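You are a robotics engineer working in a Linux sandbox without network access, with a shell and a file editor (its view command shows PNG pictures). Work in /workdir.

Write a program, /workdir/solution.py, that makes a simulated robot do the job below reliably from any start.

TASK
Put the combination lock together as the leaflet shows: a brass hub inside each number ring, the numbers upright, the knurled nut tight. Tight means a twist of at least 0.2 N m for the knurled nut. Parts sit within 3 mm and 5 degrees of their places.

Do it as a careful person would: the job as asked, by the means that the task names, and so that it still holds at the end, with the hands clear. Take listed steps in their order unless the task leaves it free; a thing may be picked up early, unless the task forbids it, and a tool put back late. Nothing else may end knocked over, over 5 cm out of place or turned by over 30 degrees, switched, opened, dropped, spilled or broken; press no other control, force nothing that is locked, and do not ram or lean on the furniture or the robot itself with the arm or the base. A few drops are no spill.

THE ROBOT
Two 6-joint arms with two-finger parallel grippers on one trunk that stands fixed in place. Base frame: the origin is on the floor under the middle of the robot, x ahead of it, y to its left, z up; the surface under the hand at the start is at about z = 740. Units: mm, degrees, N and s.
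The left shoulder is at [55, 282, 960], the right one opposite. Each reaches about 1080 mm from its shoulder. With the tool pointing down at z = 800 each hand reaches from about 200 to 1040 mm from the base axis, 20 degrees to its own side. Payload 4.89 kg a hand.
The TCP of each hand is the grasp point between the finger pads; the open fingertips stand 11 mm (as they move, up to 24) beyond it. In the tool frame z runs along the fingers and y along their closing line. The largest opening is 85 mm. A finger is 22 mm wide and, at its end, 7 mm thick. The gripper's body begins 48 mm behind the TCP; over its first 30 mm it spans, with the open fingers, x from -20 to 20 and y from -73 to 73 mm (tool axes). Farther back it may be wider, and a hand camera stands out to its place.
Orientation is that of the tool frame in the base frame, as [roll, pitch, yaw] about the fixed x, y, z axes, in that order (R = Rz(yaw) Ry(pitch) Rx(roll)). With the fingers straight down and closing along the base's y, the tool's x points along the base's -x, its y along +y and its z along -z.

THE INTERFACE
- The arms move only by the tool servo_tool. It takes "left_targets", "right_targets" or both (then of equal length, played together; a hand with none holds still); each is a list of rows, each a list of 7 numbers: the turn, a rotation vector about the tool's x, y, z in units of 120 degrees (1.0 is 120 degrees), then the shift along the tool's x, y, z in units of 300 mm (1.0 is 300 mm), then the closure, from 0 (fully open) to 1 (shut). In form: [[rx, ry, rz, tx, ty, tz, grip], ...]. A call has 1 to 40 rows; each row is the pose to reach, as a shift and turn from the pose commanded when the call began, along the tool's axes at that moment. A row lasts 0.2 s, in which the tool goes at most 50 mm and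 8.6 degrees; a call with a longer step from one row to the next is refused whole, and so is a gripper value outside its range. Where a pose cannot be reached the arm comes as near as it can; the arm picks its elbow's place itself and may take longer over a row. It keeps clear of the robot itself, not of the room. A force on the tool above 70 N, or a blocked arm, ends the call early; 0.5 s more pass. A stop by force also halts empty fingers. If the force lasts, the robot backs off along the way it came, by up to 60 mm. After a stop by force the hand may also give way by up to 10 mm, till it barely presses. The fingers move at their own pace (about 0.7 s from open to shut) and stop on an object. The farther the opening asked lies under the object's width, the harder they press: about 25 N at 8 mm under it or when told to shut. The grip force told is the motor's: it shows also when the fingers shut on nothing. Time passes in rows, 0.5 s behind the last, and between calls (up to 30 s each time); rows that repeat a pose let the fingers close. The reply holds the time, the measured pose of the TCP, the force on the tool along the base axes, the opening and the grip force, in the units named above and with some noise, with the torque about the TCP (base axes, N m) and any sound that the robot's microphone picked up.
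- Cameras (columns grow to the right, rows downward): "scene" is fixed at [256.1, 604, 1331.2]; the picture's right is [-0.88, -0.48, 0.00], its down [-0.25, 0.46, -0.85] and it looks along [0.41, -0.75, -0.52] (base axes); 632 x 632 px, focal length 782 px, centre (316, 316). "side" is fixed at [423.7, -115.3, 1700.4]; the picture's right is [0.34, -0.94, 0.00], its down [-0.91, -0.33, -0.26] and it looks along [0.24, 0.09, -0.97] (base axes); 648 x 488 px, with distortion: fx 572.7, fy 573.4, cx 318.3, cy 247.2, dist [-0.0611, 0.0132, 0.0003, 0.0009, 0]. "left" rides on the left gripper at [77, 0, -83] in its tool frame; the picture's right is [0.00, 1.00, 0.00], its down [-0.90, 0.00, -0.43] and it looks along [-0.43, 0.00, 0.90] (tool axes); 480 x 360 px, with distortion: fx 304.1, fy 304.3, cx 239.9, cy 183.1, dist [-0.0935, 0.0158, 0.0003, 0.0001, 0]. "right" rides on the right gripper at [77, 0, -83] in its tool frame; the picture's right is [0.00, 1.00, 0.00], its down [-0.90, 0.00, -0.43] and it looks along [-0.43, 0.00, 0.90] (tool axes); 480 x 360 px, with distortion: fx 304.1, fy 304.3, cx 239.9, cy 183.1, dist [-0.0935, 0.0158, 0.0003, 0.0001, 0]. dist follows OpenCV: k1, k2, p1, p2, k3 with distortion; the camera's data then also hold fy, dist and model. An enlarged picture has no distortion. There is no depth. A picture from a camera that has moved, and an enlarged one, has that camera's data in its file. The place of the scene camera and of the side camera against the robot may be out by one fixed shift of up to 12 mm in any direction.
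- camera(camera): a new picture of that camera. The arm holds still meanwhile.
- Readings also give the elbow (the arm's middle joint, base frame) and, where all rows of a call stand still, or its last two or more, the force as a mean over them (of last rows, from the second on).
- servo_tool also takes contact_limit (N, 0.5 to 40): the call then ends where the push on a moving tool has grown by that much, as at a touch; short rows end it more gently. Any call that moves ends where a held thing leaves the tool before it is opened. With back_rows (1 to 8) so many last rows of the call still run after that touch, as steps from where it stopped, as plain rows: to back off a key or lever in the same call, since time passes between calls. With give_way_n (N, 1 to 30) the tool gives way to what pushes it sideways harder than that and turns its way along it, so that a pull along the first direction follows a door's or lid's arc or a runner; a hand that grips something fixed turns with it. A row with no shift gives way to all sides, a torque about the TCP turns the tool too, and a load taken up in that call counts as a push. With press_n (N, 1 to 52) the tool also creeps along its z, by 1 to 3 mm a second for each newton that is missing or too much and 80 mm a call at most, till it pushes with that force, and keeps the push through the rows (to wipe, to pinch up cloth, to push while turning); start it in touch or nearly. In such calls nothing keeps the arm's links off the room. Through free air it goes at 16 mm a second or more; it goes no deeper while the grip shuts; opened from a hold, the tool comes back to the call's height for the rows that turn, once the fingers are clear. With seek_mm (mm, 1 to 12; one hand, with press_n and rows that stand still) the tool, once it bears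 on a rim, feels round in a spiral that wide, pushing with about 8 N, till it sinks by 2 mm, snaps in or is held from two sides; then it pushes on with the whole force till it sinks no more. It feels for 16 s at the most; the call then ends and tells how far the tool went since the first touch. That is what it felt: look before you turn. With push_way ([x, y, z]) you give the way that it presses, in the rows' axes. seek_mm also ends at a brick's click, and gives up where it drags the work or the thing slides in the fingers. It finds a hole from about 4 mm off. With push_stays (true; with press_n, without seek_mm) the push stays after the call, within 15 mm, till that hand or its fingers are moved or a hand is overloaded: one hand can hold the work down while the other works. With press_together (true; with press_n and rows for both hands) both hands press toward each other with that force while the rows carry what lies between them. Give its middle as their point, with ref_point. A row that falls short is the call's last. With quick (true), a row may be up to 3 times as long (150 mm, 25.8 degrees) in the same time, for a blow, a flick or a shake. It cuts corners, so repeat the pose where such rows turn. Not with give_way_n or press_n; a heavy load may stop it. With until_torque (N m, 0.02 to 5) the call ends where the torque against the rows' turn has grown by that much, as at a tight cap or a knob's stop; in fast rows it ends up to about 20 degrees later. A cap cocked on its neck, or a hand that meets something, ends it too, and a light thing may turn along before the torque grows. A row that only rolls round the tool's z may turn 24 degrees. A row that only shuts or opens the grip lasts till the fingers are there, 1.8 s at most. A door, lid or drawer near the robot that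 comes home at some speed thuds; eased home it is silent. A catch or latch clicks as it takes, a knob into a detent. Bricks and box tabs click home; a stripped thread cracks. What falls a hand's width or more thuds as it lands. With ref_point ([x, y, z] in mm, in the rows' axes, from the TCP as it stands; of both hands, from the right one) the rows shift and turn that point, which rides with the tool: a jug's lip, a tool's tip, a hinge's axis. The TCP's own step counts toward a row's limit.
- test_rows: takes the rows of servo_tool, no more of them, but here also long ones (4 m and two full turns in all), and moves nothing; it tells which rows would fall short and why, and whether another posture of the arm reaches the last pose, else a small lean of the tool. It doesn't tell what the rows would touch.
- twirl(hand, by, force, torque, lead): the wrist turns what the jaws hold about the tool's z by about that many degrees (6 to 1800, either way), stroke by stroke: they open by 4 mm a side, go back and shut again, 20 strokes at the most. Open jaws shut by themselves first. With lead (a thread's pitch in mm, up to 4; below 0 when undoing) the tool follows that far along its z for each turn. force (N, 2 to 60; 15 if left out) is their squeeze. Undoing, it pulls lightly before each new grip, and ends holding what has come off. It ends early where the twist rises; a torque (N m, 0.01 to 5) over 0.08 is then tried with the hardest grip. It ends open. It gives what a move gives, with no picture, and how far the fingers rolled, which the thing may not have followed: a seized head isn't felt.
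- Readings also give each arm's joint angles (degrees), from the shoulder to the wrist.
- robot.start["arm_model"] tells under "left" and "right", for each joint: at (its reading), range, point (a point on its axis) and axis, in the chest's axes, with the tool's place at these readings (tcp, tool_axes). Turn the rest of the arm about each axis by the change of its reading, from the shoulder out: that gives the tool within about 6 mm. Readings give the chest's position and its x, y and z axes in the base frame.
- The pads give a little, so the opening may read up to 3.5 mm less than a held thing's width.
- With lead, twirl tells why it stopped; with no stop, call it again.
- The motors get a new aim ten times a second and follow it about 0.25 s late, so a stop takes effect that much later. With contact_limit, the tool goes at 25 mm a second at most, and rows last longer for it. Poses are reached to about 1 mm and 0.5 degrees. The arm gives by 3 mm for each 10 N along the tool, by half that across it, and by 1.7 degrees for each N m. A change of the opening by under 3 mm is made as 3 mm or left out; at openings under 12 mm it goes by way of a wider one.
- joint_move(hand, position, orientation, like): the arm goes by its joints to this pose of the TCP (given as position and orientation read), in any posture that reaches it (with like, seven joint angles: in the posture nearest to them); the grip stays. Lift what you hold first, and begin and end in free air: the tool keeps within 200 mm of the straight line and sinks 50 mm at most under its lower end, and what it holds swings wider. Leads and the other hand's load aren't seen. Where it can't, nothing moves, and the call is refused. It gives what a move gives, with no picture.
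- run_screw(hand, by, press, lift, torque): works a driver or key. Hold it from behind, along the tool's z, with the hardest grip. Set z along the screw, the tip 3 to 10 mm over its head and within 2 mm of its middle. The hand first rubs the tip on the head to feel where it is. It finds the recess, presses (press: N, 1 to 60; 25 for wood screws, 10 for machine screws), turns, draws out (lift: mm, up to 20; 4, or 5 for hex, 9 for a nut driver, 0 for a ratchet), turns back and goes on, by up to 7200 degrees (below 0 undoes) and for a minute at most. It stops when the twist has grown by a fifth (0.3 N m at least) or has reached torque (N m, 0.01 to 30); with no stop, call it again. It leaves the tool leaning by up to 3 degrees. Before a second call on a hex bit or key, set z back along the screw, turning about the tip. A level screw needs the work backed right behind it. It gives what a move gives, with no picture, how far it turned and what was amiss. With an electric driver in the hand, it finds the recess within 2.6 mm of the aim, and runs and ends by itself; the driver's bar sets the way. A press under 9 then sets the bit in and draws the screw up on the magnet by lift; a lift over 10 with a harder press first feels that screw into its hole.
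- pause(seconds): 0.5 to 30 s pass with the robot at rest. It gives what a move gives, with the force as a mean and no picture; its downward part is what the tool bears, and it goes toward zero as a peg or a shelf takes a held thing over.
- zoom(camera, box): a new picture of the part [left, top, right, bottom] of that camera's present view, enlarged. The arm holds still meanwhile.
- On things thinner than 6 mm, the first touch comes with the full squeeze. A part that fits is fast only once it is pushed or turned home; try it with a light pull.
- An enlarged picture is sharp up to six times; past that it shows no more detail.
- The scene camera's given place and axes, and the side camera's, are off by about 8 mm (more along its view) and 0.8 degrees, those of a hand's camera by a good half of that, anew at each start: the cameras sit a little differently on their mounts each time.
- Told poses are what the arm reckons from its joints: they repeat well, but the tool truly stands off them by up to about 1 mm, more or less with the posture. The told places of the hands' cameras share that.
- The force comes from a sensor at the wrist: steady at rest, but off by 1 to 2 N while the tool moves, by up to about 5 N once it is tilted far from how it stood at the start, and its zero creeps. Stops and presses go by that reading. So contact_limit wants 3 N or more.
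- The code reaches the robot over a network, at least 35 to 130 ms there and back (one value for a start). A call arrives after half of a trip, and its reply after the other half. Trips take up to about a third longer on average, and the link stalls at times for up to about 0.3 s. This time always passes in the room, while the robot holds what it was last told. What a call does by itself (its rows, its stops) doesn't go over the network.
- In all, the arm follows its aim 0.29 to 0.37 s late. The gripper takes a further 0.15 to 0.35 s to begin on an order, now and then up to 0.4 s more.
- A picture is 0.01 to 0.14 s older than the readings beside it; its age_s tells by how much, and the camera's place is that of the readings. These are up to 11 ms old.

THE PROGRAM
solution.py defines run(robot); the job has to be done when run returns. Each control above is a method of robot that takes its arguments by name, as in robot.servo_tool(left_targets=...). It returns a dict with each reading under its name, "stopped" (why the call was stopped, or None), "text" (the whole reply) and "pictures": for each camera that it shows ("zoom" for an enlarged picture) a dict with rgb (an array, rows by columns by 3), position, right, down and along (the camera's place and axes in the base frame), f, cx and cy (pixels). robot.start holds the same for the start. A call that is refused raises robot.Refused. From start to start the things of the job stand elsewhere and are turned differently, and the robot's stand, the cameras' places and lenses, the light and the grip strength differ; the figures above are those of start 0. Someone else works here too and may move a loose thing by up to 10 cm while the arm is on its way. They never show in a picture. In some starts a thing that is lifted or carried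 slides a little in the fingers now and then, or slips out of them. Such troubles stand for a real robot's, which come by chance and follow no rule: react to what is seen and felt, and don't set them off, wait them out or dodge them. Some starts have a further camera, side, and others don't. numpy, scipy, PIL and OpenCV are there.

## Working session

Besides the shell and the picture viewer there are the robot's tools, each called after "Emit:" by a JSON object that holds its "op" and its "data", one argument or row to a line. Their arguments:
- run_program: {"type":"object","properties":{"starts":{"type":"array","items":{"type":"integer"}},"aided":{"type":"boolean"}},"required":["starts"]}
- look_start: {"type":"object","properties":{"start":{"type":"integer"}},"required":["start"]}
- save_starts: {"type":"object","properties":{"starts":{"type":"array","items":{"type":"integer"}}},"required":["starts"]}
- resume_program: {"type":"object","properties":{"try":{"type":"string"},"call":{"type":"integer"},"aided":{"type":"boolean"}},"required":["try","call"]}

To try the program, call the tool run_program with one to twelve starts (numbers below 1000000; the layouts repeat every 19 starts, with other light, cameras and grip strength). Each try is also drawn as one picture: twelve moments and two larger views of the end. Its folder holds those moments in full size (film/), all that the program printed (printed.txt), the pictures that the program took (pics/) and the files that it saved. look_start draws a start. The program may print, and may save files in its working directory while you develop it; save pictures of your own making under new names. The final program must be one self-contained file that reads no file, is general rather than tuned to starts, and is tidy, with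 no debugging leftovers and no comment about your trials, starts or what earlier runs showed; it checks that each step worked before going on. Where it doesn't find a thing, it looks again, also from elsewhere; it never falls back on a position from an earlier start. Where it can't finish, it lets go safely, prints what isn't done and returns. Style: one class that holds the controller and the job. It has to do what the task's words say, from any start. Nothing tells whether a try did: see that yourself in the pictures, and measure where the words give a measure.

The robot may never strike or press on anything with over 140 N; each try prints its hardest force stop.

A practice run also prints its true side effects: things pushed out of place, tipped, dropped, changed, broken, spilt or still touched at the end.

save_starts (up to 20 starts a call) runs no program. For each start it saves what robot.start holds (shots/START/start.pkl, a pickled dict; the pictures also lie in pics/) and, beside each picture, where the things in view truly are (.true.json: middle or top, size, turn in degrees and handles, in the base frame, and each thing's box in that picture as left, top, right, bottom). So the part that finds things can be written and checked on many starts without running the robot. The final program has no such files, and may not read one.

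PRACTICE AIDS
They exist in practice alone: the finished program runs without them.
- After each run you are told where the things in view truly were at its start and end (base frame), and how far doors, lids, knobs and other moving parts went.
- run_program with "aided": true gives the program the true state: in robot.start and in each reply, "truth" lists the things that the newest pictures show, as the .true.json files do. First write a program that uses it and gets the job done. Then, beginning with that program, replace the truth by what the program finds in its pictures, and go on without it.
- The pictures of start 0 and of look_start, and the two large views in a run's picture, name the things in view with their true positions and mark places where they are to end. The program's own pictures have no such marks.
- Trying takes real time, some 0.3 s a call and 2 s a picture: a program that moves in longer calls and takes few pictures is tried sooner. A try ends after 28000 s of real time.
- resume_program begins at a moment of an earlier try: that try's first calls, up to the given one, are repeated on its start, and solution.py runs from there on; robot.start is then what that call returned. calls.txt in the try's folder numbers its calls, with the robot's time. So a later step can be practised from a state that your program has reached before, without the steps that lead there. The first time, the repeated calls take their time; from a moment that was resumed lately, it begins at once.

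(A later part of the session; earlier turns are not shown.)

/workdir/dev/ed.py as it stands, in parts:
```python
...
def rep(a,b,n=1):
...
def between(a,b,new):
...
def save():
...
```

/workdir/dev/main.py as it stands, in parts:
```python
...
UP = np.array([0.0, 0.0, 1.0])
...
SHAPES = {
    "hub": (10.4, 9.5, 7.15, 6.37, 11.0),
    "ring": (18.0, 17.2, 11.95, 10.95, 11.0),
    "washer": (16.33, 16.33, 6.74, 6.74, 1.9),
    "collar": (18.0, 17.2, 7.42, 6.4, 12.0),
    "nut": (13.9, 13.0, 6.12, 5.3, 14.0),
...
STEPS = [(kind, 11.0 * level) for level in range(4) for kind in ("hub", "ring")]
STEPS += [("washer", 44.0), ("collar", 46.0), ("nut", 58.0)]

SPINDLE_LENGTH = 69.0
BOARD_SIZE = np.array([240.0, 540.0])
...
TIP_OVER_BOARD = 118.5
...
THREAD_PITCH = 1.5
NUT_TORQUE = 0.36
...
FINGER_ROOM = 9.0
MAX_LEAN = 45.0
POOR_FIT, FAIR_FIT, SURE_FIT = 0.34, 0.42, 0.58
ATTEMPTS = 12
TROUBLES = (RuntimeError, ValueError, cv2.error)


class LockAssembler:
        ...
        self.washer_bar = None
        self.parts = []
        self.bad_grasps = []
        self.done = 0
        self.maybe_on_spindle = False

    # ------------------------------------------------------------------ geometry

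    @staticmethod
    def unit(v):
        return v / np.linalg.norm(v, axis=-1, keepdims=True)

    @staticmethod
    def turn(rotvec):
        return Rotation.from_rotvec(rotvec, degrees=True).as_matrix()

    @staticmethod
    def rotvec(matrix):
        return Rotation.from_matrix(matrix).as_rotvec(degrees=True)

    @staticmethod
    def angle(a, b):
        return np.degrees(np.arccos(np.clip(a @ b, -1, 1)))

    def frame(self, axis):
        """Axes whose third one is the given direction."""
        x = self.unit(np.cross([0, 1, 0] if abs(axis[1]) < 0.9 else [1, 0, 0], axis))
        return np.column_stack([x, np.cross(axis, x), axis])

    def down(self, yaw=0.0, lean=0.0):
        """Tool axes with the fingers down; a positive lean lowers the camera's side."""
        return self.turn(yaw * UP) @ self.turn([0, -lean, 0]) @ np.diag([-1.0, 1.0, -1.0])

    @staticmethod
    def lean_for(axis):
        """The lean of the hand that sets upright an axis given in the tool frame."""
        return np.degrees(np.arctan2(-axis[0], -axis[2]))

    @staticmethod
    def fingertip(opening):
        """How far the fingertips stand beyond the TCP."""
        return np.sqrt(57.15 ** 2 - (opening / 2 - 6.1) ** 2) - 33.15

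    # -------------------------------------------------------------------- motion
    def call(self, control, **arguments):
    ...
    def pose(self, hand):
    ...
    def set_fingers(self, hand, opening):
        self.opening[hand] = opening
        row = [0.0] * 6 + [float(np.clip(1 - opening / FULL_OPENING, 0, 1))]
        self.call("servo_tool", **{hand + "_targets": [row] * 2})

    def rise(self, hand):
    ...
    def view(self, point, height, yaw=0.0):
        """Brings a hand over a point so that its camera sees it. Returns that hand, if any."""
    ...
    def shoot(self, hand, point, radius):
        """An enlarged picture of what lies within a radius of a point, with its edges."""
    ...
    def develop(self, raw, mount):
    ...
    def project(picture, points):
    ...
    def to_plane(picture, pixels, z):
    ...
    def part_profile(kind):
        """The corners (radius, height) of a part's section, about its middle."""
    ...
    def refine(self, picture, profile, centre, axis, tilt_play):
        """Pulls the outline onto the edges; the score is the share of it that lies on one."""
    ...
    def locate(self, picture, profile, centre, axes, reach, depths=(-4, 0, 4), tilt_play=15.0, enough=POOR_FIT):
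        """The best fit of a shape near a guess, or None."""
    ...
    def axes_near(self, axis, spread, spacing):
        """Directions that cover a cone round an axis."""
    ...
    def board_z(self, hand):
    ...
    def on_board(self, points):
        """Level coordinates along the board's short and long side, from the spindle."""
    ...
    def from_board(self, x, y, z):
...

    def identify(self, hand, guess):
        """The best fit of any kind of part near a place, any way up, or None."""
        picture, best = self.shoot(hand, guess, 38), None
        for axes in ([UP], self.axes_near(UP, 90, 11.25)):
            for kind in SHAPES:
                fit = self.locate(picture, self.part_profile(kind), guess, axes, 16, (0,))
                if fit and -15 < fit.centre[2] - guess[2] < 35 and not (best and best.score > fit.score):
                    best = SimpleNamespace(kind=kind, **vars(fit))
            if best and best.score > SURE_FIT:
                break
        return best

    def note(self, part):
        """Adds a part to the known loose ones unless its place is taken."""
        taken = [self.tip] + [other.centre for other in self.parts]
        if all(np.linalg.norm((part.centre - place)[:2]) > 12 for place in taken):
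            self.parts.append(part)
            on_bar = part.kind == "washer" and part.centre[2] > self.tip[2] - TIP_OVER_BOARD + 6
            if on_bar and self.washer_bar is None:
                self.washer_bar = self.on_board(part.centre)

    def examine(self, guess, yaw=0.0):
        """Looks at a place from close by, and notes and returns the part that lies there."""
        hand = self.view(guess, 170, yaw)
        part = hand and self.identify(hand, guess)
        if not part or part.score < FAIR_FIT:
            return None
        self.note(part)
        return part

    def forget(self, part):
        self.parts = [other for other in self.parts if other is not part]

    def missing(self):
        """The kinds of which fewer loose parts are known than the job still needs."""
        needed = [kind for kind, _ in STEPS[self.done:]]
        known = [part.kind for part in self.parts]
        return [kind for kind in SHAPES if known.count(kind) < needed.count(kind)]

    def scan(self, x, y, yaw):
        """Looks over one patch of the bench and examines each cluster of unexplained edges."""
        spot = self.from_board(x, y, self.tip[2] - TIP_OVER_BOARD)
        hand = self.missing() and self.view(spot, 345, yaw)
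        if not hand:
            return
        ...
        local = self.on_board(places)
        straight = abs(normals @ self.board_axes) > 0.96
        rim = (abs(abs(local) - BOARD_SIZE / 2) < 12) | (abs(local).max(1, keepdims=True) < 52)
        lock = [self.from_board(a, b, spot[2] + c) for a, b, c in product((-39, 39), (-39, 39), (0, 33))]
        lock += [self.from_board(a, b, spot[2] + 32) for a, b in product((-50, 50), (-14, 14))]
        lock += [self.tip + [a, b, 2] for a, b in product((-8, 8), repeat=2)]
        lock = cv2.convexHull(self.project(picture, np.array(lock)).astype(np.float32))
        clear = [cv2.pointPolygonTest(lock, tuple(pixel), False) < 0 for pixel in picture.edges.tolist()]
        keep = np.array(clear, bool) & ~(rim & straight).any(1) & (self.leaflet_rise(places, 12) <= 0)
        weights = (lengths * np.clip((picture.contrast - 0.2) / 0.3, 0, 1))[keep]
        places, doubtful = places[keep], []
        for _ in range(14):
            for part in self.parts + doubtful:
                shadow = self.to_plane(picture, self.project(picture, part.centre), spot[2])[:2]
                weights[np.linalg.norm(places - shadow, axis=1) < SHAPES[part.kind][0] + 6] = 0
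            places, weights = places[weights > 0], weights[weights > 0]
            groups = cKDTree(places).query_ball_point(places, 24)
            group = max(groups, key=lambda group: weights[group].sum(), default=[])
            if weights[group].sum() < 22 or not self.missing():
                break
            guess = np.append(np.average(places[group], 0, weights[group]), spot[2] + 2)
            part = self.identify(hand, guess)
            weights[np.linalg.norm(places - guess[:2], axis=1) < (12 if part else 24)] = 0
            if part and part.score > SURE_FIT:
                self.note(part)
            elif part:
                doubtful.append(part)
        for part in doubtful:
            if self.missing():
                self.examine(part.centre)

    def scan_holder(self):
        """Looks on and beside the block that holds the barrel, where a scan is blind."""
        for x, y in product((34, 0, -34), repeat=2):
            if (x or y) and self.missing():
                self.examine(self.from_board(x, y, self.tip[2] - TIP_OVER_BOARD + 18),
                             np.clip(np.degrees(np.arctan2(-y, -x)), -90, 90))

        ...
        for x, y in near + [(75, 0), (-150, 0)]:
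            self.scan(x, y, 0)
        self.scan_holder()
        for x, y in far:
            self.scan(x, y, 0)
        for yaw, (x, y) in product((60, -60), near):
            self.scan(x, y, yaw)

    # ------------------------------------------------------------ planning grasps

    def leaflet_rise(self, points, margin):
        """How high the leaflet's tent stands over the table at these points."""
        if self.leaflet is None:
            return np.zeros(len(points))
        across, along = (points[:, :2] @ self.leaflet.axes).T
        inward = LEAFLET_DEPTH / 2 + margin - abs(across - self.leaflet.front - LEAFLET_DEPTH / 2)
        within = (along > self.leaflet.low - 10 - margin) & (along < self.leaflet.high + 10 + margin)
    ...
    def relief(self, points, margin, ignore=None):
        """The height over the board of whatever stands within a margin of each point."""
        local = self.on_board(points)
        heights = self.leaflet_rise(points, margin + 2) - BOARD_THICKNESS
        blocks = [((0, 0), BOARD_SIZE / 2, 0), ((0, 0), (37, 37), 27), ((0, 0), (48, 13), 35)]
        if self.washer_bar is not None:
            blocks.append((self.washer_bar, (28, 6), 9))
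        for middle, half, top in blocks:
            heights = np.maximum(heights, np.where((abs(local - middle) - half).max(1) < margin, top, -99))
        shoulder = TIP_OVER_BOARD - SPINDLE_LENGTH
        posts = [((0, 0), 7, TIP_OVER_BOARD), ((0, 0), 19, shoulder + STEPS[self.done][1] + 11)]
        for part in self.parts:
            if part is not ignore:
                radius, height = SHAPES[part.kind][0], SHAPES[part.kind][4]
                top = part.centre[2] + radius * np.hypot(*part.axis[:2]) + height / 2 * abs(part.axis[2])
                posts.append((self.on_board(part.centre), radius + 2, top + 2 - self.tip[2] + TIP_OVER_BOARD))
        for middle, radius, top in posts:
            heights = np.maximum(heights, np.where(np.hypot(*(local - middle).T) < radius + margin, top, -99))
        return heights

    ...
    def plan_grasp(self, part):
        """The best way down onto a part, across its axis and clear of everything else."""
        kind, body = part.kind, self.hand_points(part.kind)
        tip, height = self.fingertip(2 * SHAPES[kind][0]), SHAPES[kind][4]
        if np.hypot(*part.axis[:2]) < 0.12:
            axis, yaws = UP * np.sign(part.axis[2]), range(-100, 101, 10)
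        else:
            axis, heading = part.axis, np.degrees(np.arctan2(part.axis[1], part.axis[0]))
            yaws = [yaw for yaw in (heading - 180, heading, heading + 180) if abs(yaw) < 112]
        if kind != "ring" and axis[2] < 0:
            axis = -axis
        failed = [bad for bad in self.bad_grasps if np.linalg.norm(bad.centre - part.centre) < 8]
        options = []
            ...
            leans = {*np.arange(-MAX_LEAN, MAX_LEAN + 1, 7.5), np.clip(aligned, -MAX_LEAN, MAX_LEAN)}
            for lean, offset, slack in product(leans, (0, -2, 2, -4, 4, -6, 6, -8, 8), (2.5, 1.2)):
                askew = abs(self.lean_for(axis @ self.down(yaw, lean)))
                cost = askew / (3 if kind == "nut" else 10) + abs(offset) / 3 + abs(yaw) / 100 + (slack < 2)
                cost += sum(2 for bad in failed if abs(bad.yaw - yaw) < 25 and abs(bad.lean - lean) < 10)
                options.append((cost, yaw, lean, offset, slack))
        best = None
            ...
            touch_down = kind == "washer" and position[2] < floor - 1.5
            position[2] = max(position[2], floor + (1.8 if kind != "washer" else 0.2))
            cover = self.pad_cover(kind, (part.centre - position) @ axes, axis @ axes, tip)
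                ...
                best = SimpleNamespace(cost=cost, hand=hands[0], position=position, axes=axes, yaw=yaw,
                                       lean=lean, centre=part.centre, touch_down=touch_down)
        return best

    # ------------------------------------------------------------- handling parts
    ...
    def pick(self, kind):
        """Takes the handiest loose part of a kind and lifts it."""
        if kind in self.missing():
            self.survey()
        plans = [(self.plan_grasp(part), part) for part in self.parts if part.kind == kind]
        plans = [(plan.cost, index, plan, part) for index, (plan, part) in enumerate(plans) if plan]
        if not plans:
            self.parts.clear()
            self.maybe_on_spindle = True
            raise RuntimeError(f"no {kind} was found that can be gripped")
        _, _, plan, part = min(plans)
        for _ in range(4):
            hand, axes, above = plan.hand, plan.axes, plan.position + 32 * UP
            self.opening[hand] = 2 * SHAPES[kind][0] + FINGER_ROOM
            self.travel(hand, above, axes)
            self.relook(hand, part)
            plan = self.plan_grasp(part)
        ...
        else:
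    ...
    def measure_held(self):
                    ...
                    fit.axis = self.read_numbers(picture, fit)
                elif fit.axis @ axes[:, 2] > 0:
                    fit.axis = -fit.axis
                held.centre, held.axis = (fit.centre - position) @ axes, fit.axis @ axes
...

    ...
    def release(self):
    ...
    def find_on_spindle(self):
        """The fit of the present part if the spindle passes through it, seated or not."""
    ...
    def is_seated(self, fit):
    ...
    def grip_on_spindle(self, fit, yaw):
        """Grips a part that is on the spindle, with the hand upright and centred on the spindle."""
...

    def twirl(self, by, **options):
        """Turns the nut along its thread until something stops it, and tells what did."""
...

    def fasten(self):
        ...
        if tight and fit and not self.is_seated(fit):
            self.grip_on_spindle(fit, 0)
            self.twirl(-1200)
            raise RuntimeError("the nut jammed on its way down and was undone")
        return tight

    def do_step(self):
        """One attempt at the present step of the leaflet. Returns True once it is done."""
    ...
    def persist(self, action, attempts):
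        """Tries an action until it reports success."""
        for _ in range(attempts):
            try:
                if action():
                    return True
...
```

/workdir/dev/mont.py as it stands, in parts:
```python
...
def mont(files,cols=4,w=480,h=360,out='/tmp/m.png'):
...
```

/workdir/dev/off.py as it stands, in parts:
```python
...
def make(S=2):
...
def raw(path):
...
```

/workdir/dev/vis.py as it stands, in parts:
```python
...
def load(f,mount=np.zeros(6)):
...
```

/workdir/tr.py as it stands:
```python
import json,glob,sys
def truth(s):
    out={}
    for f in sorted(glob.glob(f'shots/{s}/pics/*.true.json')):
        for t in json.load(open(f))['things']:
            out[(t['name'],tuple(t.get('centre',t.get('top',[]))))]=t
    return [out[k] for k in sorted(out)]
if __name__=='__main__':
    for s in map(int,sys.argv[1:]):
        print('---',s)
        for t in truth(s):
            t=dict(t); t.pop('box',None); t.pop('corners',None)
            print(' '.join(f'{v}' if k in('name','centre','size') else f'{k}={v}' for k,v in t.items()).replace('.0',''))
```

View /tmp/m.png

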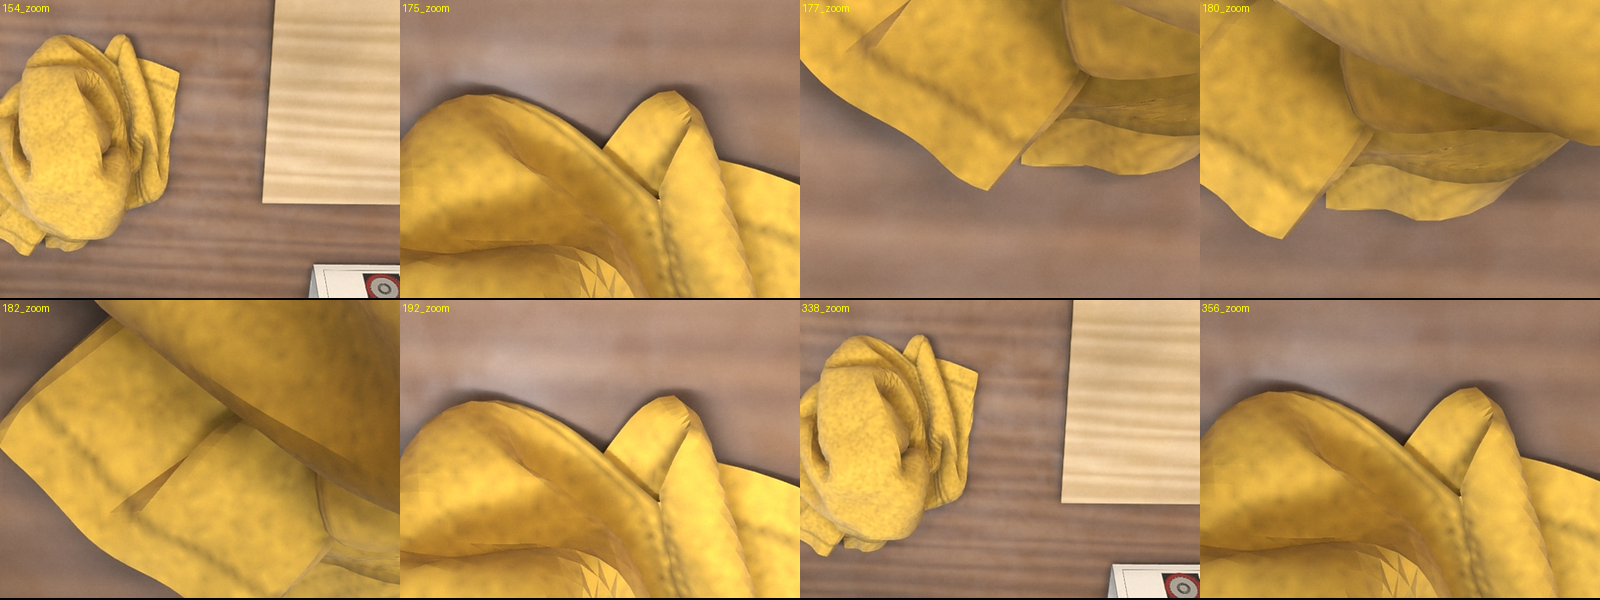

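```bash
cd /workdir && grep -vE 'ID (identify|examine|thorough)|locate calibrate' runs/010_start12/log.txt | awk -F'|' '{t=$2+0} t>700 && t<1500' | grep -vE 'HELD|NUMBERS|measure_|RELEASE|result|find_on' | sed -E 's/ M \[[^]]*\]//' | cut -c1-330 | head -30; grep -E 'z22[3-6] ' runs/010_start12/log.txt | grep -v REJ | cut -c1-150
```

```text
[383|934s|1513] SURVEY [('ring', 637, 44, 756, 0), ('ring', 749, -2, 755, 0), ('ring', 780, 109, 751, 19), ('washer', 569, 55, 759, 2), ('hub', 614, -69, 755, 0), ('collar', 497, -228, 745, 0), ('nut', 455, -87, 749, 0), ('hub', 759, -125, 755, 0), ('washer', 615, -4, 773, 78)] missing ['hub']
[383|934s|1514] plan hub [613.97 -69.2  754.76] right cost 2.3 yaw -90 lean -0 in hand [ 4.    0.   20.34] 0.5s
[383|934s|1514] plan hub [ 759.11 -124.59  755.42] right cost 0.1 yaw -0 lean -0 in hand [ 0.    0.   20.34] 0.1s
[386|943s|1522] locate relook hub z226 [ 760.73 -118.39  767.73] d [ 1.62  6.2  12.31] tilt [8.1  1.42] score 0.03 8 0.2s REJ
[386|943s|1522] EXC RuntimeError('the hub is no longer where it was') 
[386|943s|1522] ==== STEP 2 hub
[414|1006s|1612] SURVEY [('ring', 637, 44, 756, 0), ('ring', 749, -2, 755, 0), ('ring', 780, 109, 751, 19), ('washer', 569, 55, 759, 2), ('hub', 614, -69, 755, 0), ('collar', 497, -228, 745, 0), ('nut', 455, -87, 749, 0), ('washer', 615, -4, 773, 78), ('hub', 673, -156, 754, 0), ('hub', 683, -13, 777, 12)] missing []
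[414|1006s|1613] plan hub [613.97 -69.2  754.76] right cost 2.3 yaw -90 lean -0 in hand [ 4.    0.   20.34] 0.6s
[414|1006s|1613] plan hub [ 673.46 -156.27  754.2 ] right cost 0.1 yaw -0 lean -0 in hand [ 0.    0.   20.34] 0.1s
[414|1006s|1614] plan hub [683.15 -12.98 777.11] NONE
[417|1017s|1620] locate relook hub z243 [ 673.75 -156.45  754.09] d [ 0.29 -0.18 -0.11] tilt [0.11 0.06] score 0.78 8 0.3s 
[417|1017s|1620] plan hub [ 673.75 -156.45  754.09] right cost 0.1 yaw -0 lean -0 in hand [ 0.    0.   20.34] 0.1s
[419|1021s|1623]    servo_tool right [674.1, -156.7, 774.9] [179.8, 0.1, 180.0] F [0.0, -0.2, 0.6] gap 29.9 [] None
[421|1025s|1626] FAULT travel hub
[422|1026s|1627]    servo_tool right [678.8, -19.7, 910.7] [179.8, 0.1, -179.9] F [0.8, -0.7, 0.2] gap 59.8 ['heard: thud'] None
[423|1028s|1628] EXC RuntimeError('injected') 
[423|1028s|1628] ==== STEP 2 hub
[440|1062s|1667] SURVEY [('ring', 637, 44, 756, 0), ('ring', 749, -2, 755, 0), ('ring', 780, 109, 751, 19), ('washer', 569, 55, 759, 2), ('hub', 614, -69, 755, 0), ('collar', 497, -228, 745, 0), ('nut', 455, -87, 749, 0), ('washer', 615, -4, 773, 78), ('hub', 683, -13, 777, 12), ('hub', 674, -131, 754, 0)] missing []
[440|1062s|1668] plan hub [613.97 -69.2  754.76] right cost 2.3 yaw -90 lean -0 in hand [ 4.    0.   20.34] 0.6s
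[440|1062s|1669] plan hub [683.15 -12.98 777.11] NONE
[440|1062s|1669] plan hub [ 673.62 -131.03  754.38] right cost 0.1 yaw -0 lean -0 in hand [ 0.    0.   20.34] 0.1s
[443|1067s|1673] locate relook hub z253 [ 673.63 -130.62  754.08] d [ 0.    0.41 -0.3 ] tilt [0.08 0.05] score 0.78 8 0.3s 
[443|1067s|1673] plan hub [ 673.63 -130.62  754.08] right cost 0.1 yaw -0 lean -0 in hand [ 0.    0.   20.34] 0.1s
[445|1071s|1676]    servo_tool right [673.7, -131.3, 774.6] [-179.9, 0.1, -179.9] F [0.6, 0.4, 0.3] gap 29.9 [] None
[453|1084s|1688]    servo_tool right [650.9, -20.0, 835.6] [179.8, -0.4, -179.9] F [0.0, -0.2, 2.7] gap 20.9 [] None
[457|1088s|1691] ==== STEP 3 ring
[457|1088s|1691] plan ring [637.04  43.88 755.51] left cost 2.0 yaw -70 lean 7 in hand [ 0.11  0.   20.05] 0.4s
[457|1088s|1691] plan ring [748.92  -2.1  755.4 ] right cost 0.2 yaw -10 lean -0 in hand [ 0.    0.   19.25] 0.1s
[457|1088s|1691] plan ring [780.07 108.91 751.22] left cost 2.4 yaw 0 lean -15 in hand [-0.35  0.   20.56] 0.0s
[460|1093s|1694] locate relook ring z257 [750.16  -1.97 753.9 ] d [ 1.23  0.12 -1.5 ] tilt [-0.05  0.02] score 0.78 8 0.3s 
[381|927s|1502] ID identify washer z224 [ 669.03 -366.98  752.55] d [13.65  2.13  1.13] tilt [-13.2  -53.44] score 0.35 184 0.5s 
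```

```bash
cd /workdir && python3 - <<'E'
import glob,re,sys,json
sys.path.insert(0,'dev')
from mont import mont
import numpy as np
z=sorted(glob.glob('runs/010_start12/pics/*_zoom.png'),key=lambda f:int(re.findall(r'(\d+)_zoom',f)[0]))
sel=[]
for i,f in enumerate(z[:400]):
    j=json.load(open(f.replace('.png','.json')))
    p=np.array(j['position']); 
    if i>150 and j['f']<700 and p[1]<-100 and p[0]>450: sel.append(f); print(i+1,f[-12:],p.round(),round(j['f']))
mont(sel[:12],4,400,300)
E
python3 tr.py 12 | grep -i shirt
```

```text
158 338_zoom.png [ 647. -350. 1177.] 532
207 407_zoom.png [ 460. -225. 1176.] 531
213 415_zoom.png [ 685. -226. 1176.] 532
234 453_zoom.png [ 646. -160. 1176.] 532
251 493_zoom.png [ 647. -160. 1177.] 532
269 554_zoom.png [ 649. -159. 1176.] 533
283 584_zoom.png [ 649. -349. 1176.] 534
337 688_zoom.png [ 648. -158. 1177.] 533
383 755_zoom.png [ 646. -349. 1178.] 533
yellow t-shirt [723, -471, 772] top_z=851 own_corners=[[644, -475, 741], [716, -467, 741], [772, -569, 741], [668, -394, 741]] lies_open=0.2 neck=[807, -493, 745]
```

View /tmp/m.png

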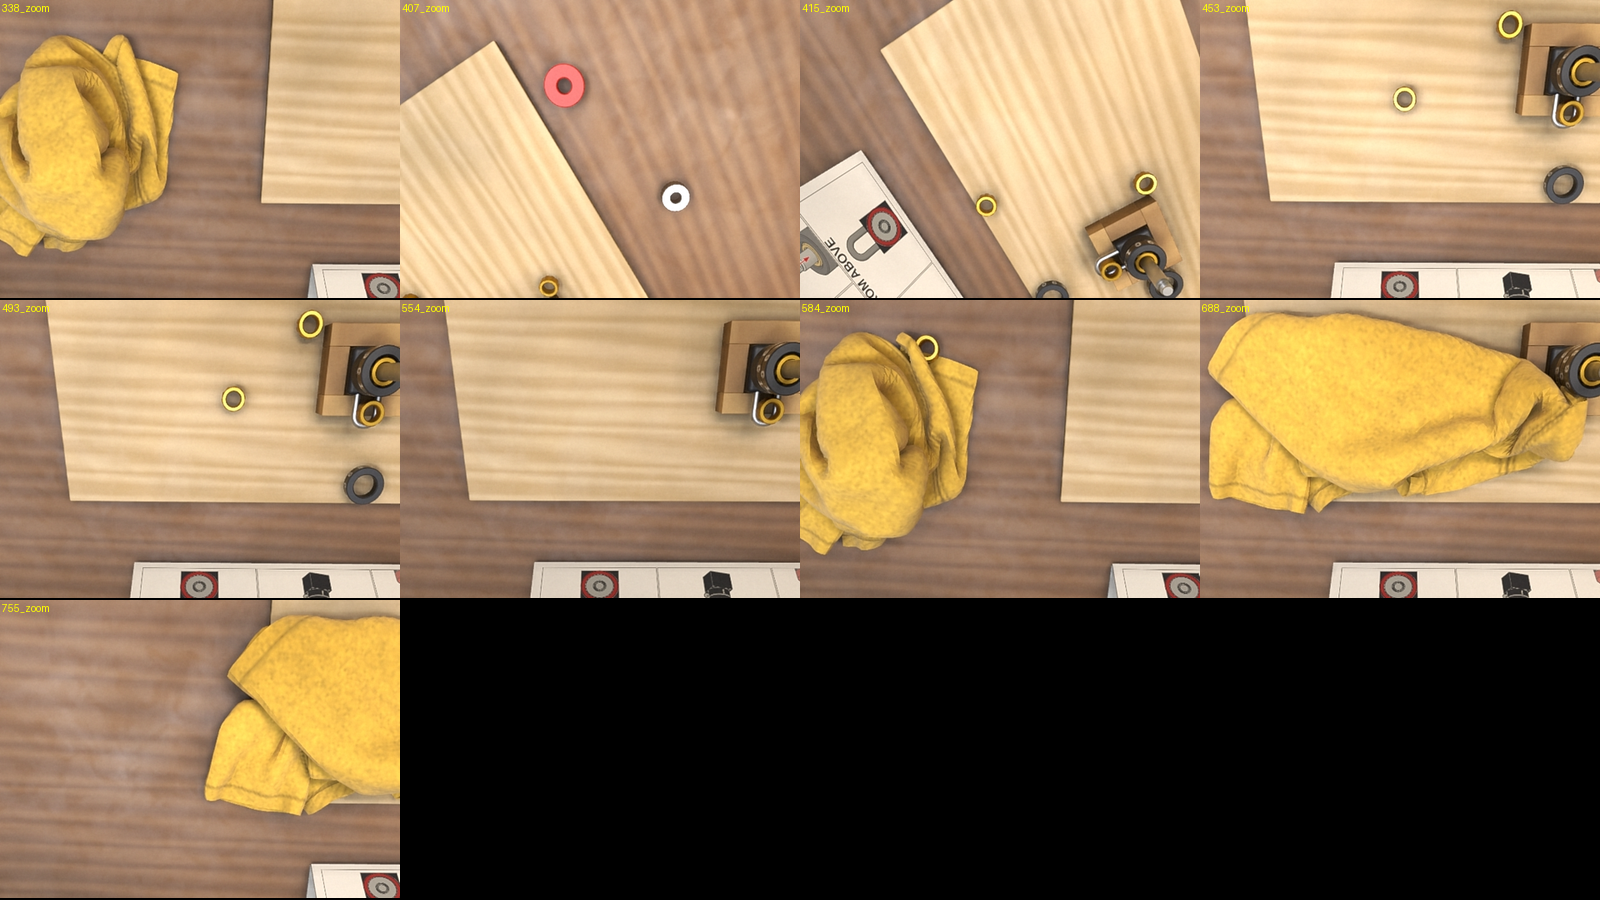

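```bash
cd /workdir && cp dev/main.py dev/main_v2.py && cat dev/ed.py && cat runs/010_start1/pics/262_zoom.json | head -c 600; cd dev && python3 - <<'E'
from ed import *
rep('''        self.call("servo_tool", **{hand + "_targets": [row] * 2})
''','''        if self.call("servo_tool", **{hand + "_targets": [row] * 2})["stopped"]:
            self.aim[hand] = self.pose(hand)
''')
between('''    def identify(self, hand, guess):''','''    def note(self, part):''','''    @staticmethod
    def half_height(part):
        """How far a part reaches over and under its middle, as it lies."""
        _, face, _, _, height = SHAPES[part.kind]
        return face * np.hypot(*part.axis[:2]) + height / 2 * abs(part.axis[2])

    def identify(self, hand, guess):
        """The best fit of any kind of part near a place, any way up, or None."""
        picture, best = self.shoot(hand, guess, 38), None
        for axes in ([UP], self.axes_near(UP, 90, 11.25)):
            for kind in SHAPES:
                profile = self.part_profile(kind)
                fit = self.locate(picture, profile, guess, axes, 16, (0,), enough=POOR_FIT / 2)
                fit = fit and self.locate(picture, profile, fit.centre, [fit.axis], 3, range(-18, 19, 6))
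                if not fit or (best and best.score > fit.score):
                    continue
                part = SimpleNamespace(kind=kind, **vars(fit))
                ground = self.board_z(hand) + self.relief(part.centre[None], -SHAPES[kind][0])[0]
                resting = ground + self.half_height(part)
                if -8 < part.centre[2] - resting < 50:
                    part.centre = self.to_plane(picture, self.project(picture, part.centre),
                                                max(part.centre[2], resting))
                    best = part
            if best and best.score > SURE_FIT:
                break
        return best

''')
between('''    def examine(self, guess, yaw=0.0):''','''    def forget(self, part):''','''    def examine(self, guess, yaw=0.0):
        """Looks at a place from close by, and notes and returns the part that lies there."""
        hand = self.view(guess, 170, yaw)
        part = hand and self.identify(hand, guess)
        if not part or part.score < FAIR_FIT or (self.on_edge(part) and not self.confirm(part, yaw)):
            return None
        self.note(part)
        return part

    @staticmethod
    def on_edge(part):
        return abs(part.axis[2]) < 0.55

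    def confirm(self, part, yaw):
        """Looks from another side, since straight edges can pass for a part that stands on edge."""
        heading = np.degrees(np.arctan2(part.axis[1], part.axis[0]))
        facing = (heading + 90) % 180 - 90
        hand = self.view(part.centre, 150, facing if abs(facing - yaw) > 40 else yaw - np.copysign(45, yaw))
        fit = hand and self.locate(self.shoot(hand, part.centre, 30), self.part_profile(part.kind),
                                   part.centre, [part.axis], 4, enough=FAIR_FIT)
        return fit and np.linalg.norm(fit.centre - part.centre) < 6 and self.angle(fit.axis, part.axis) < 10

''')
rep('''        keep = np.array(clear, bool) & ~(rim & straight).any(1) & (self.leaflet_rise(places, 12) <= 0)
''','''        keep = np.array(clear, bool) & ~(rim & straight).any(1) & (self.leaflet_rise(places, 12) <= 0)
        keep &= places[:, 0] > NEAREST_X
''')
rep('''            if part and part.score > SURE_FIT:
                self.note(part)''','''            if part and part.score > SURE_FIT and not self.on_edge(part):
                self.note(part)''')
between('''    def scan_holder(self):''','''    # ------------------------------------------------------------ planning grasps''','''    def scan_holder(self, x, y):
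        """Looks on and beside one side of the block that holds the barrel, where a scan is blind."""
        self.examine(self.from_board(x, y, self.tip[2] - TIP_OVER_BOARD + 24),
                     np.clip(np.degrees(np.arctan2(-y, -x)), -90, 90))

    def survey(self, kind):
        """Finds the parts round the board; for want of one kind, also farther out and from other sides."""
        near = [(75, 140), (-150, 140), (-150, -140), (75, -140)]
        far = [(75, -330), (-150, -330), (-300, -150), (-300, 150), (-150, 330), (75, 330)]
        for x, y in near + [(75, 0), (-150, 0)]:
            self.scan(x, y, 0)
        looks = [(self.scan_holder, x, y) for x, y in product((34, 0, -34), (0, 34, -34)) if x or y]
        looks += [(self.scan, x, y, 0) for x, y in far]
        looks += [(self.scan, x, y, yaw) for yaw, (x, y) in product((60, -60), near)]
        for look, *where in looks:
            if not self.loose(kind):
                look(*where)

''')
rep('''    def missing(self):
        """The kinds of which fewer loose parts are known than the job still needs."""
        needed = [kind for kind, _ in STEPS[self.done:]]
        known = [part.kind for part in self.parts]
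        return [kind for kind in SHAPES if known.count(kind) < needed.count(kind)]
''','''    def loose(self, kind):
        return [part for part in self.parts if part.kind == kind]

    def missing(self):
        """The kinds of which fewer loose parts are known than the job still needs."""
        needed = [kind for kind, _ in STEPS[self.done:]]
        return [kind for kind in SHAPES if len(self.loose(kind)) < needed.count(kind)]
''')
rep('''                radius, height = SHAPES[part.kind][0], SHAPES[part.kind][4]
                top = part.centre[2] + radius * np.hypot(*part.axis[:2]) + height / 2 * abs(part.axis[2])
                posts.append((self.on_board(part.centre), radius + 2, top + 2 - self.tip[2] + TIP_OVER_BOARD))
''','''                top = part.centre[2] + self.half_height(part) - self.tip[2] + TIP_OVER_BOARD
                posts.append((self.on_board(part.centre), SHAPES[part.kind][0] + 2, top + 2.5))
''')
rep('''        if kind != "ring" and axis[2] < 0:''','''        if kind not in ONE_WAY_UP and axis[2] < 0:''')
rep('''(0, -2, 2, -4, 4, -6, 6, -8, 8), (2.5, 1.2)):''','''(0, -2, 2, -4, 4, -6, 6, -8, 8), SLACK_COSTS):''')
rep('''                cost = askew / (3 if kind == "nut" else 10) + abs(offset) / 3 + abs(yaw) / 100 + (slack < 2)
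''','''                cost = askew / (3 if kind == "nut" else 10) + abs(offset) / 3 + abs(yaw) / 100
                cost += SLACK_COSTS[slack]
''')
rep('''floor + (1.8 if kind != "washer" else 0.2))''','''floor + (min(1.5 * slack, 1.8) if kind != "washer" else 0.2))''')
rep('''                                       lean=lean, centre=part.centre, touch_down=touch_down)
        return best
''','''                                       lean=lean, part=part, centre=part.centre, touch_down=touch_down)
        return best

    def handiest(self, kind):
        """The best grasp on any known loose part of a kind, or None."""
        plans = filter(None, map(self.plan_grasp, self.loose(kind)))
        return min(plans, key=lambda plan: plan.cost, default=None)
''')
between('''        if kind in self.missing():
            self.survey()''','''        for _ in range(4):
            hand, axes, above''','''        if kind in self.missing():
            self.survey(kind)
        plan = self.handiest(kind)
        if not plan:
            for part in self.loose(kind):
                self.forget(part)
                self.examine(part.centre)
            plan = self.handiest(kind)
        if not plan:
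            self.parts.clear()
            self.maybe_on_spindle = True
            raise RuntimeError(f"no {kind} was found that can be gripped")
        part = plan.part
''')
rep('''                elif fit.axis @ axes[:, 2] > 0:
''','''                elif held.kind not in ONE_WAY_UP and fit.axis @ axes[:, 2] > 0:
''')
between('''    def twirl(self, by, **options):''','''    def do_step(self):''','''    def twirl(self, by, calls=5, **options):
        """Turns the nut along its thread until something stops it, and tells what did."""
        hand, stopped = self.held.hand, None
        for _ in range(calls):
            stopped = self.call("twirl", hand=hand, by=by, force=20, lead=np.sign(by) * THREAD_PITCH,
                                **options)["stopped"]
            self.aim[hand] = self.pose(hand)
            if stopped:
                break
        return stopped or ""

    def fasten(self, was_seated=False):
        """Runs the held nut down. Returns True if it ends tight on the collar."""
        tight = "torque asked for" in self.twirl(1200, 1 if was_seated else 4, torque=NUT_TORQUE)
        self.release()
        fit = self.find_on_spindle()
        jammed, spins = tight and fit and not self.is_seated(fit), fit and was_seated and not tight
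        if jammed or spins:
            self.grip_on_spindle(fit, 0)
            self.twirl(-1200)
            if spins:
                self.held.axis = -self.held.axis  # The thread takes from one side only.
            raise RuntimeError(f"the nut {'jammed' if jammed else 'only spun round'} and was taken off again")
        return tight

''')
rep('''            self.grip_on_spindle(fit, 0)
            return self.fasten()
''','''            self.grip_on_spindle(fit, 0)
            return self.fasten(self.is_seated(fit))
''')
rep('''        """Tries an action until it reports success."""
        for _ in range(attempts):
            try:
''','''        """Tries an action until it reports success, for so many attempts or so long at most."""
        deadline = self.reading["time_s"] + PATIENCE_S
        for _ in range(attempts):
            if self.reading["time_s"] > deadline:
                break
            try:
''')
rep('''ATTEMPTS = 12
''','''ATTEMPTS, PATIENCE_S = 16, 1500.0
''')
rep('''MAX_LEAN = 45.0
''','''MAX_LEAN = 45.0
NEAREST_X = 270.0
# What it costs a grasp to keep only so many times the hand's least clearance.
SLACK_COSTS = {2.5: 0.0, 1.2: 1.0, 0.5: 4.0}
''')
rep('''STEPS += [("washer", 44.0), ("collar", 46.0), ("nut", 58.0)]
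''','''STEPS += [("washer", 44.0), ("collar", 46.0), ("nut", 58.0)]
ONE_WAY_UP = ("ring", "nut")
''')
save()
E
python3 -c "import main"
```

```text
P='/workdir/dev/main.py'
s=open(P).read()
def rep(a,b,n=1):
    global s
    assert s.count(a)==n,(s.count(a),a)
    s=s.replace(a,b)
def between(a,b,new):
    global s
    i=s.index(a); j=s.index(b,i) if b else len(s)
    s=s[:i]+new+s[j:]
def save():
    import ast; ast.parse(s); open(P,'w').write(s)
{"position": [633.6, -96.4, 1020.1], "right": [-1.0, 0.0018, 0.0021], "down": [0.0025, 0.9027, 0.4302], "along": [-0.0012, 0.4302, -0.9027], "f": 1209.4, "cx": 230.5, "cy": 340.0, "age_s": 0.13}
```

```bash
cd /workdir && cat > dev/idtest.py <<'E'
import sys; sys.path.insert(0,'/workdir/dev')
from off import *
import time
from multiprocessing import Pool
num=lambda s:np.array(s.split(),float)
def job(run):
    cv2.setNumThreads(1)
    d=f'/workdir/runs/{run}'
    z=sorted(glob.glob(d+'/pics/*_zoom.png'),key=lambda f:int(re.findall(r'(\d+)_zoom',f)[0]))
    L=open(d+'/log.txt').read()
    st=pickle.load(open(sorted(glob.glob(d+'/state*.pkl'))[0],'rb'))
    A=make(); 
    for k in('mount','tip','tip_z','board_axes','leaflet'): setattr(A,k,st[k])
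    best={};guess={}
    for w,k,n,c,dd,t,sc,na in re.findall(r'ID (examine|identify) (\w+) z(\d+) \[(.*?)\] d \[(.*?)\] tilt \[(.*?)\] score (\S+) (\d+)',L):
        n=int(n); guess[n]=num(c)-num(dd)
        t=np.sin(np.radians(num(t)))
        if float(sc)>best.get(n,(0,))[0]: best[n]=(float(sc),w,k,num(c),np.degrees(np.arcsin(min(1,np.hypot(*t)))))
    ok=[(k,num(c)) for k,c in re.findall(r'locate relook (\w+) z\d+ \[(.*?)\] .*s $',L,re.M)]
    out=[]
    for n in sorted(best)[:int(sys.argv[1])]:
        r=raw(z[n-1]); hand='left' if guess[n][1]>0 else 'right'
        A.shoot=lambda *a:A.develop(r,A.mount[hand])
        g=guess[n].copy()
        if abs(g[2]-767.3)<0.8 and np.abs(A.on_board(g)).max()<36: g[2]+=6
        t=time.process_time(); p=A.identify(hand,g); t=time.process_time()-t
        b=best[n]; true=[c for k,c in ok if k==b[2] and np.linalg.norm((c-b[3])[:2])<7]
        out.append((run,n,b,true[0] if true else None,p,t))
    return out
if __name__=='__main__':
    with Pool(2) as P: R_=sum(P.map(job,sys.argv[2:],1),[])
    pickle.dump(R_,open('/tmp/id.pkl','wb'))
E
timeout 560 python3 dev/idtest.py 32 010_start1 010_start12 010_start13 010_start11 010_start5 010_start0 010_start9 010_start15 && cat > dev/idshow.py <<'E'
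import pickle,numpy as np,collections
np.set_printoptions(precision=1,suppress=True)
R=pickle.load(open('/tmp/id.pkl','rb')); E=collections.defaultdict(list)
for run,n,b,true,p,t in R:
    E['t'].append(t)
    same=p and p.kind==b[2] and np.linalg.norm(p.centre-b[3])<6 and p.score>b[0]-0.06
    if same and true is not None: E['old'].append(b[3][2]-true[2]); E['new'].append(p.centre[2]-true[2]); E['ds'].append(p.score-b[0])
    if (not same or (true is None and b[0]<0.55)) and (b[0]>0.40 or (p and p.score>0.40)):
        print(run[4:],n,b[1][:2],'old',b[2],b[0],b[3],round(b[4]),'TRUE' if true is not None else '','| new',p and (p.kind,round(float(p.score),2),p.centre,round(np.degrees(np.arccos(abs(p.axis[2]))))))
for k,v in E.items(): print(k,len(v),np.percentile(v,[0,5,50,95,100]).round(2).tolist())
E
python3 dev/idshow.py
```

```text
start1 23 id old ring 0.62 [735.6 -25.6 750.1] 15  | new None
start1 26 id old hub 0.72 [678.6   1.5 755.9] 0 TRUE | new None
start1 31 id old ring 0.78 [566.9 -93.5 753.8] 0 TRUE | new ('washer', 0.48, array([544.6, -78.4, 778.8]), 3)
start1 34 id old nut 0.49 [ 542.8 -163.5  758.5] 0  | new ('nut', 0.49, array([ 542.8, -163.5,  758.5]), 0)
start1 36 ex old nut 0.52 [ 543.9 -163.5  757.7] 0  | new ('nut', 0.52, array([ 543.9, -163.5,  757.7]), 0)
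start1 59 id old washer 0.16 [534.8  42.5 746.3] 88  | new ('washer', 0.73, array([526.2,  56.4, 768.8]), 1)
start1 61 ex old hub 0.36 [631.3 -13.  771.4] 0  | new ('hub', 0.62, array([631.8, -19.8, 789.4]), 0)
start1 62 ex old washer 0.28 [643.5 -44.5 770.9] 88  | new ('nut', 0.46, array([628.7, -54.1, 796. ]), 90)
start1 64 ex old nut 0.29 [596.3 -49.3 783. ] 68  | new ('nut', 0.49, array([603.6, -54.7, 797.7]), 72)
start1 67 ex old washer 0.38 [580.  -58.4 771.5] 78  | new ('nut', 0.46, array([569.2, -43.9, 790.1]), 77)
start12 27 id old hub 0.68 [790.5 -55.4 746.5] 1 TRUE | new ('hub', 0.68, array([790.5, -46.3, 754.3]), 1)
start12 30 id old hub 0.67 [614.  -69.2 754.8] 1 TRUE | new ('hub', 0.67, array([614.2, -59.3, 762.4]), 1)
start12 56 ex old hub 0.38 [681.2 -12.9 777.8] 18  | new ('hub', 0.76, array([681.4, -18. , 789. ]), 1)
start12 57 ex old hub 0.32 [674.1 -44.4 778.3] 89  | new ('nut', 0.44, array([677.4, -51.4, 792.8]), 89)
start12 58 ex old nut 0.29 [653.9  12.  785.8] 74  | new ('nut', 0.46, array([644.7,  13.7, 793. ]), 71)
start12 60 ex old washer 0.47 [614.7  -4.3 773. ] 79  | new ('washer', 0.75, array([638.8,  12.2, 766.4]), 79)
start12 65 id old washer 0.44 [ 637.4 -437.1  746.7] 78  | new None
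start11 82 ex old collar 0.7 [577.2 -19.3 755.2] 0  | new ('ring', 1.01, array([578.5, -14.2, 756.5]), 0)
start11 100 ex old nut 0.27 [604.1  50.2 786.3] 76  | new ('nut', 0.41, array([602.4,  46.1, 799.3]), 73)
start11 101 ex old washer 0.45 [584.3 118.4 770.9] 79  | new ('washer', 0.55, array([587.8, 119.3, 772.6]), 79)
start5 26 id old collar 0.34 [706.9 -78.  746.7] 6  | new ('collar', 0.41, array([707.6, -76.3, 755.5]), 2)
start5 31 id old collar 0.51 [487.3 -82.6 746.3] 6 TRUE | new ('washer', 0.46, array([487.5, -75.6, 766.5]), 8)
start5 74 ex old collar 0.68 [705.9 -77.3 754.3] 0  | new ('ring', 1.0, array([705.8, -77.9, 754.9]), 0)
start5 91 ex old collar 0.52 [611.2   0.6 770.8] 80  | new ('washer', 0.58, array([640.2,  20.6, 765.4]), 80)
start0 25 id old hub 0.7 [804.5 -20.4 745.4] 0 TRUE | new ('hub', 0.7, array([803.1, -22.6, 756.9]), 1)
start15 31 id old hub 0.69 [650.3 -94.2 754.6] 0 TRUE | new ('hub', 0.69, array([652.2, -98.9, 761.5]), 1)
start15 36 id old hub 0.75 [762.5 -34.5 756. ] 0 TRUE | new ('hub', 0.75, array([764.2, -39.6, 761.8]), 1)
t 215 [0.48, 0.59, 3.85, 5.47, 6.59]
old 100 [-11.41, -1.33, 0.23, 2.47, 3.15]
new 100 [-11.41, -0.45, 0.33, 1.34, 2.66]
ds 100 [-0.0, -0.0, 0.0, 0.12, 0.56]
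```

```bash
cd /workdir && python3 - <<'E'
s=open('dev/idtest.py').read()
s=s.replace("num(c),np.degrees(np.arcsin(min(1,np.hypot(*t)))))","num(c),np.degrees(np.arcsin(min(1,np.hypot(*t)))),np.append(t,np.sqrt(max(1-t@t,0))))")
s=s.replace("hand='left' if guess[n][1]>0 else 'right'","""b=best[n]
        def off(h):
            f=A.refine(A.develop(r,A.mount[h]),A.part_profile(b[2]),b[3],b[5],15.); return np.linalg.norm(f.centre-b[3])+3*abs(f.score-b[0])
        hand=min(HANDS,key=off)""")
open('dev/idtest.py','w').write(s)
E
timeout 570 python3 dev/idtest.py 30 010_start1 010_start12 010_start13 010_start11 010_start5 010_start0 010_start9 010_start15 && python3 dev/idshow.py
```

```text
start1 32 id old collar 0.19 [484.4  69.  747.1] 79  | new ('washer', 0.73, array([511.4,  54. , 749.9]), 0)
start1 34 id old nut 0.49 [ 542.8 -163.5  758.5] 0  | new ('nut', 0.49, array([ 542.8, -163.5,  758.5]), 0)
start1 36 ex old nut 0.52 [ 543.9 -163.5  757.7] 0  | new ('nut', 0.52, array([ 543.9, -163.5,  757.7]), 0)
start1 52 id old nut 0.19 [482.9  57.4 756.8] 80  | new ('washer', 0.74, array([510.9,  54.4, 749.9]), 1)
start1 61 ex old hub 0.36 [631.3 -13.  771.4] 0  | new ('hub', 0.62, array([631.8, -19.8, 789.4]), 0)
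start1 62 ex old washer 0.28 [643.5 -44.5 770.9] 88  | new ('nut', 0.46, array([628.7, -54.1, 796. ]), 90)
start1 64 ex old nut 0.29 [596.3 -49.3 783. ] 68  | new ('nut', 0.49, array([603.6, -54.7, 797.7]), 72)
start1 67 ex old washer 0.38 [580.  -58.4 771.5] 78  | new ('nut', 0.46, array([569.2, -43.9, 790.1]), 77)
start12 56 ex old hub 0.38 [681.2 -12.9 777.8] 18  | new ('hub', 0.76, array([681.4, -18. , 789. ]), 1)
start12 57 ex old hub 0.32 [674.1 -44.4 778.3] 89  | new ('nut', 0.44, array([677.4, -51.4, 792.8]), 89)
start12 60 ex old washer 0.47 [614.7  -4.3 773. ] 79  | new ('washer', 0.8, array([611.9,   0.3, 786.8]), 79)
start13 61 id old nut 0.46 [534.8 -38.7 758.5] 3 TRUE | new ('nut', 0.34, array([536.3, -38.8, 758.8]), 9)
start11 82 ex old collar 0.7 [577.2 -19.3 755.2] 0  | new ('ring', 1.01, array([577.2, -18.5, 755.8]), 0)
start5 26 id old collar 0.34 [706.9 -78.  746.7] 6  | new ('collar', 0.41, array([707.6, -76.3, 755.5]), 2)
start5 74 ex old collar 0.68 [705.9 -77.3 754.3] 0  | new ('ring', 1.0, array([705.8, -77.9, 754.9]), 0)
t 205 [0.42, 0.54, 2.95, 5.04, 6.04]
old 105 [-11.41, -1.31, 0.25, 2.28, 3.15]
new 105 [-11.41, -0.38, 0.39, 2.34, 3.69]
ds 105 [-0.0, -0.0, 0.0, 0.1, 0.56]
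```

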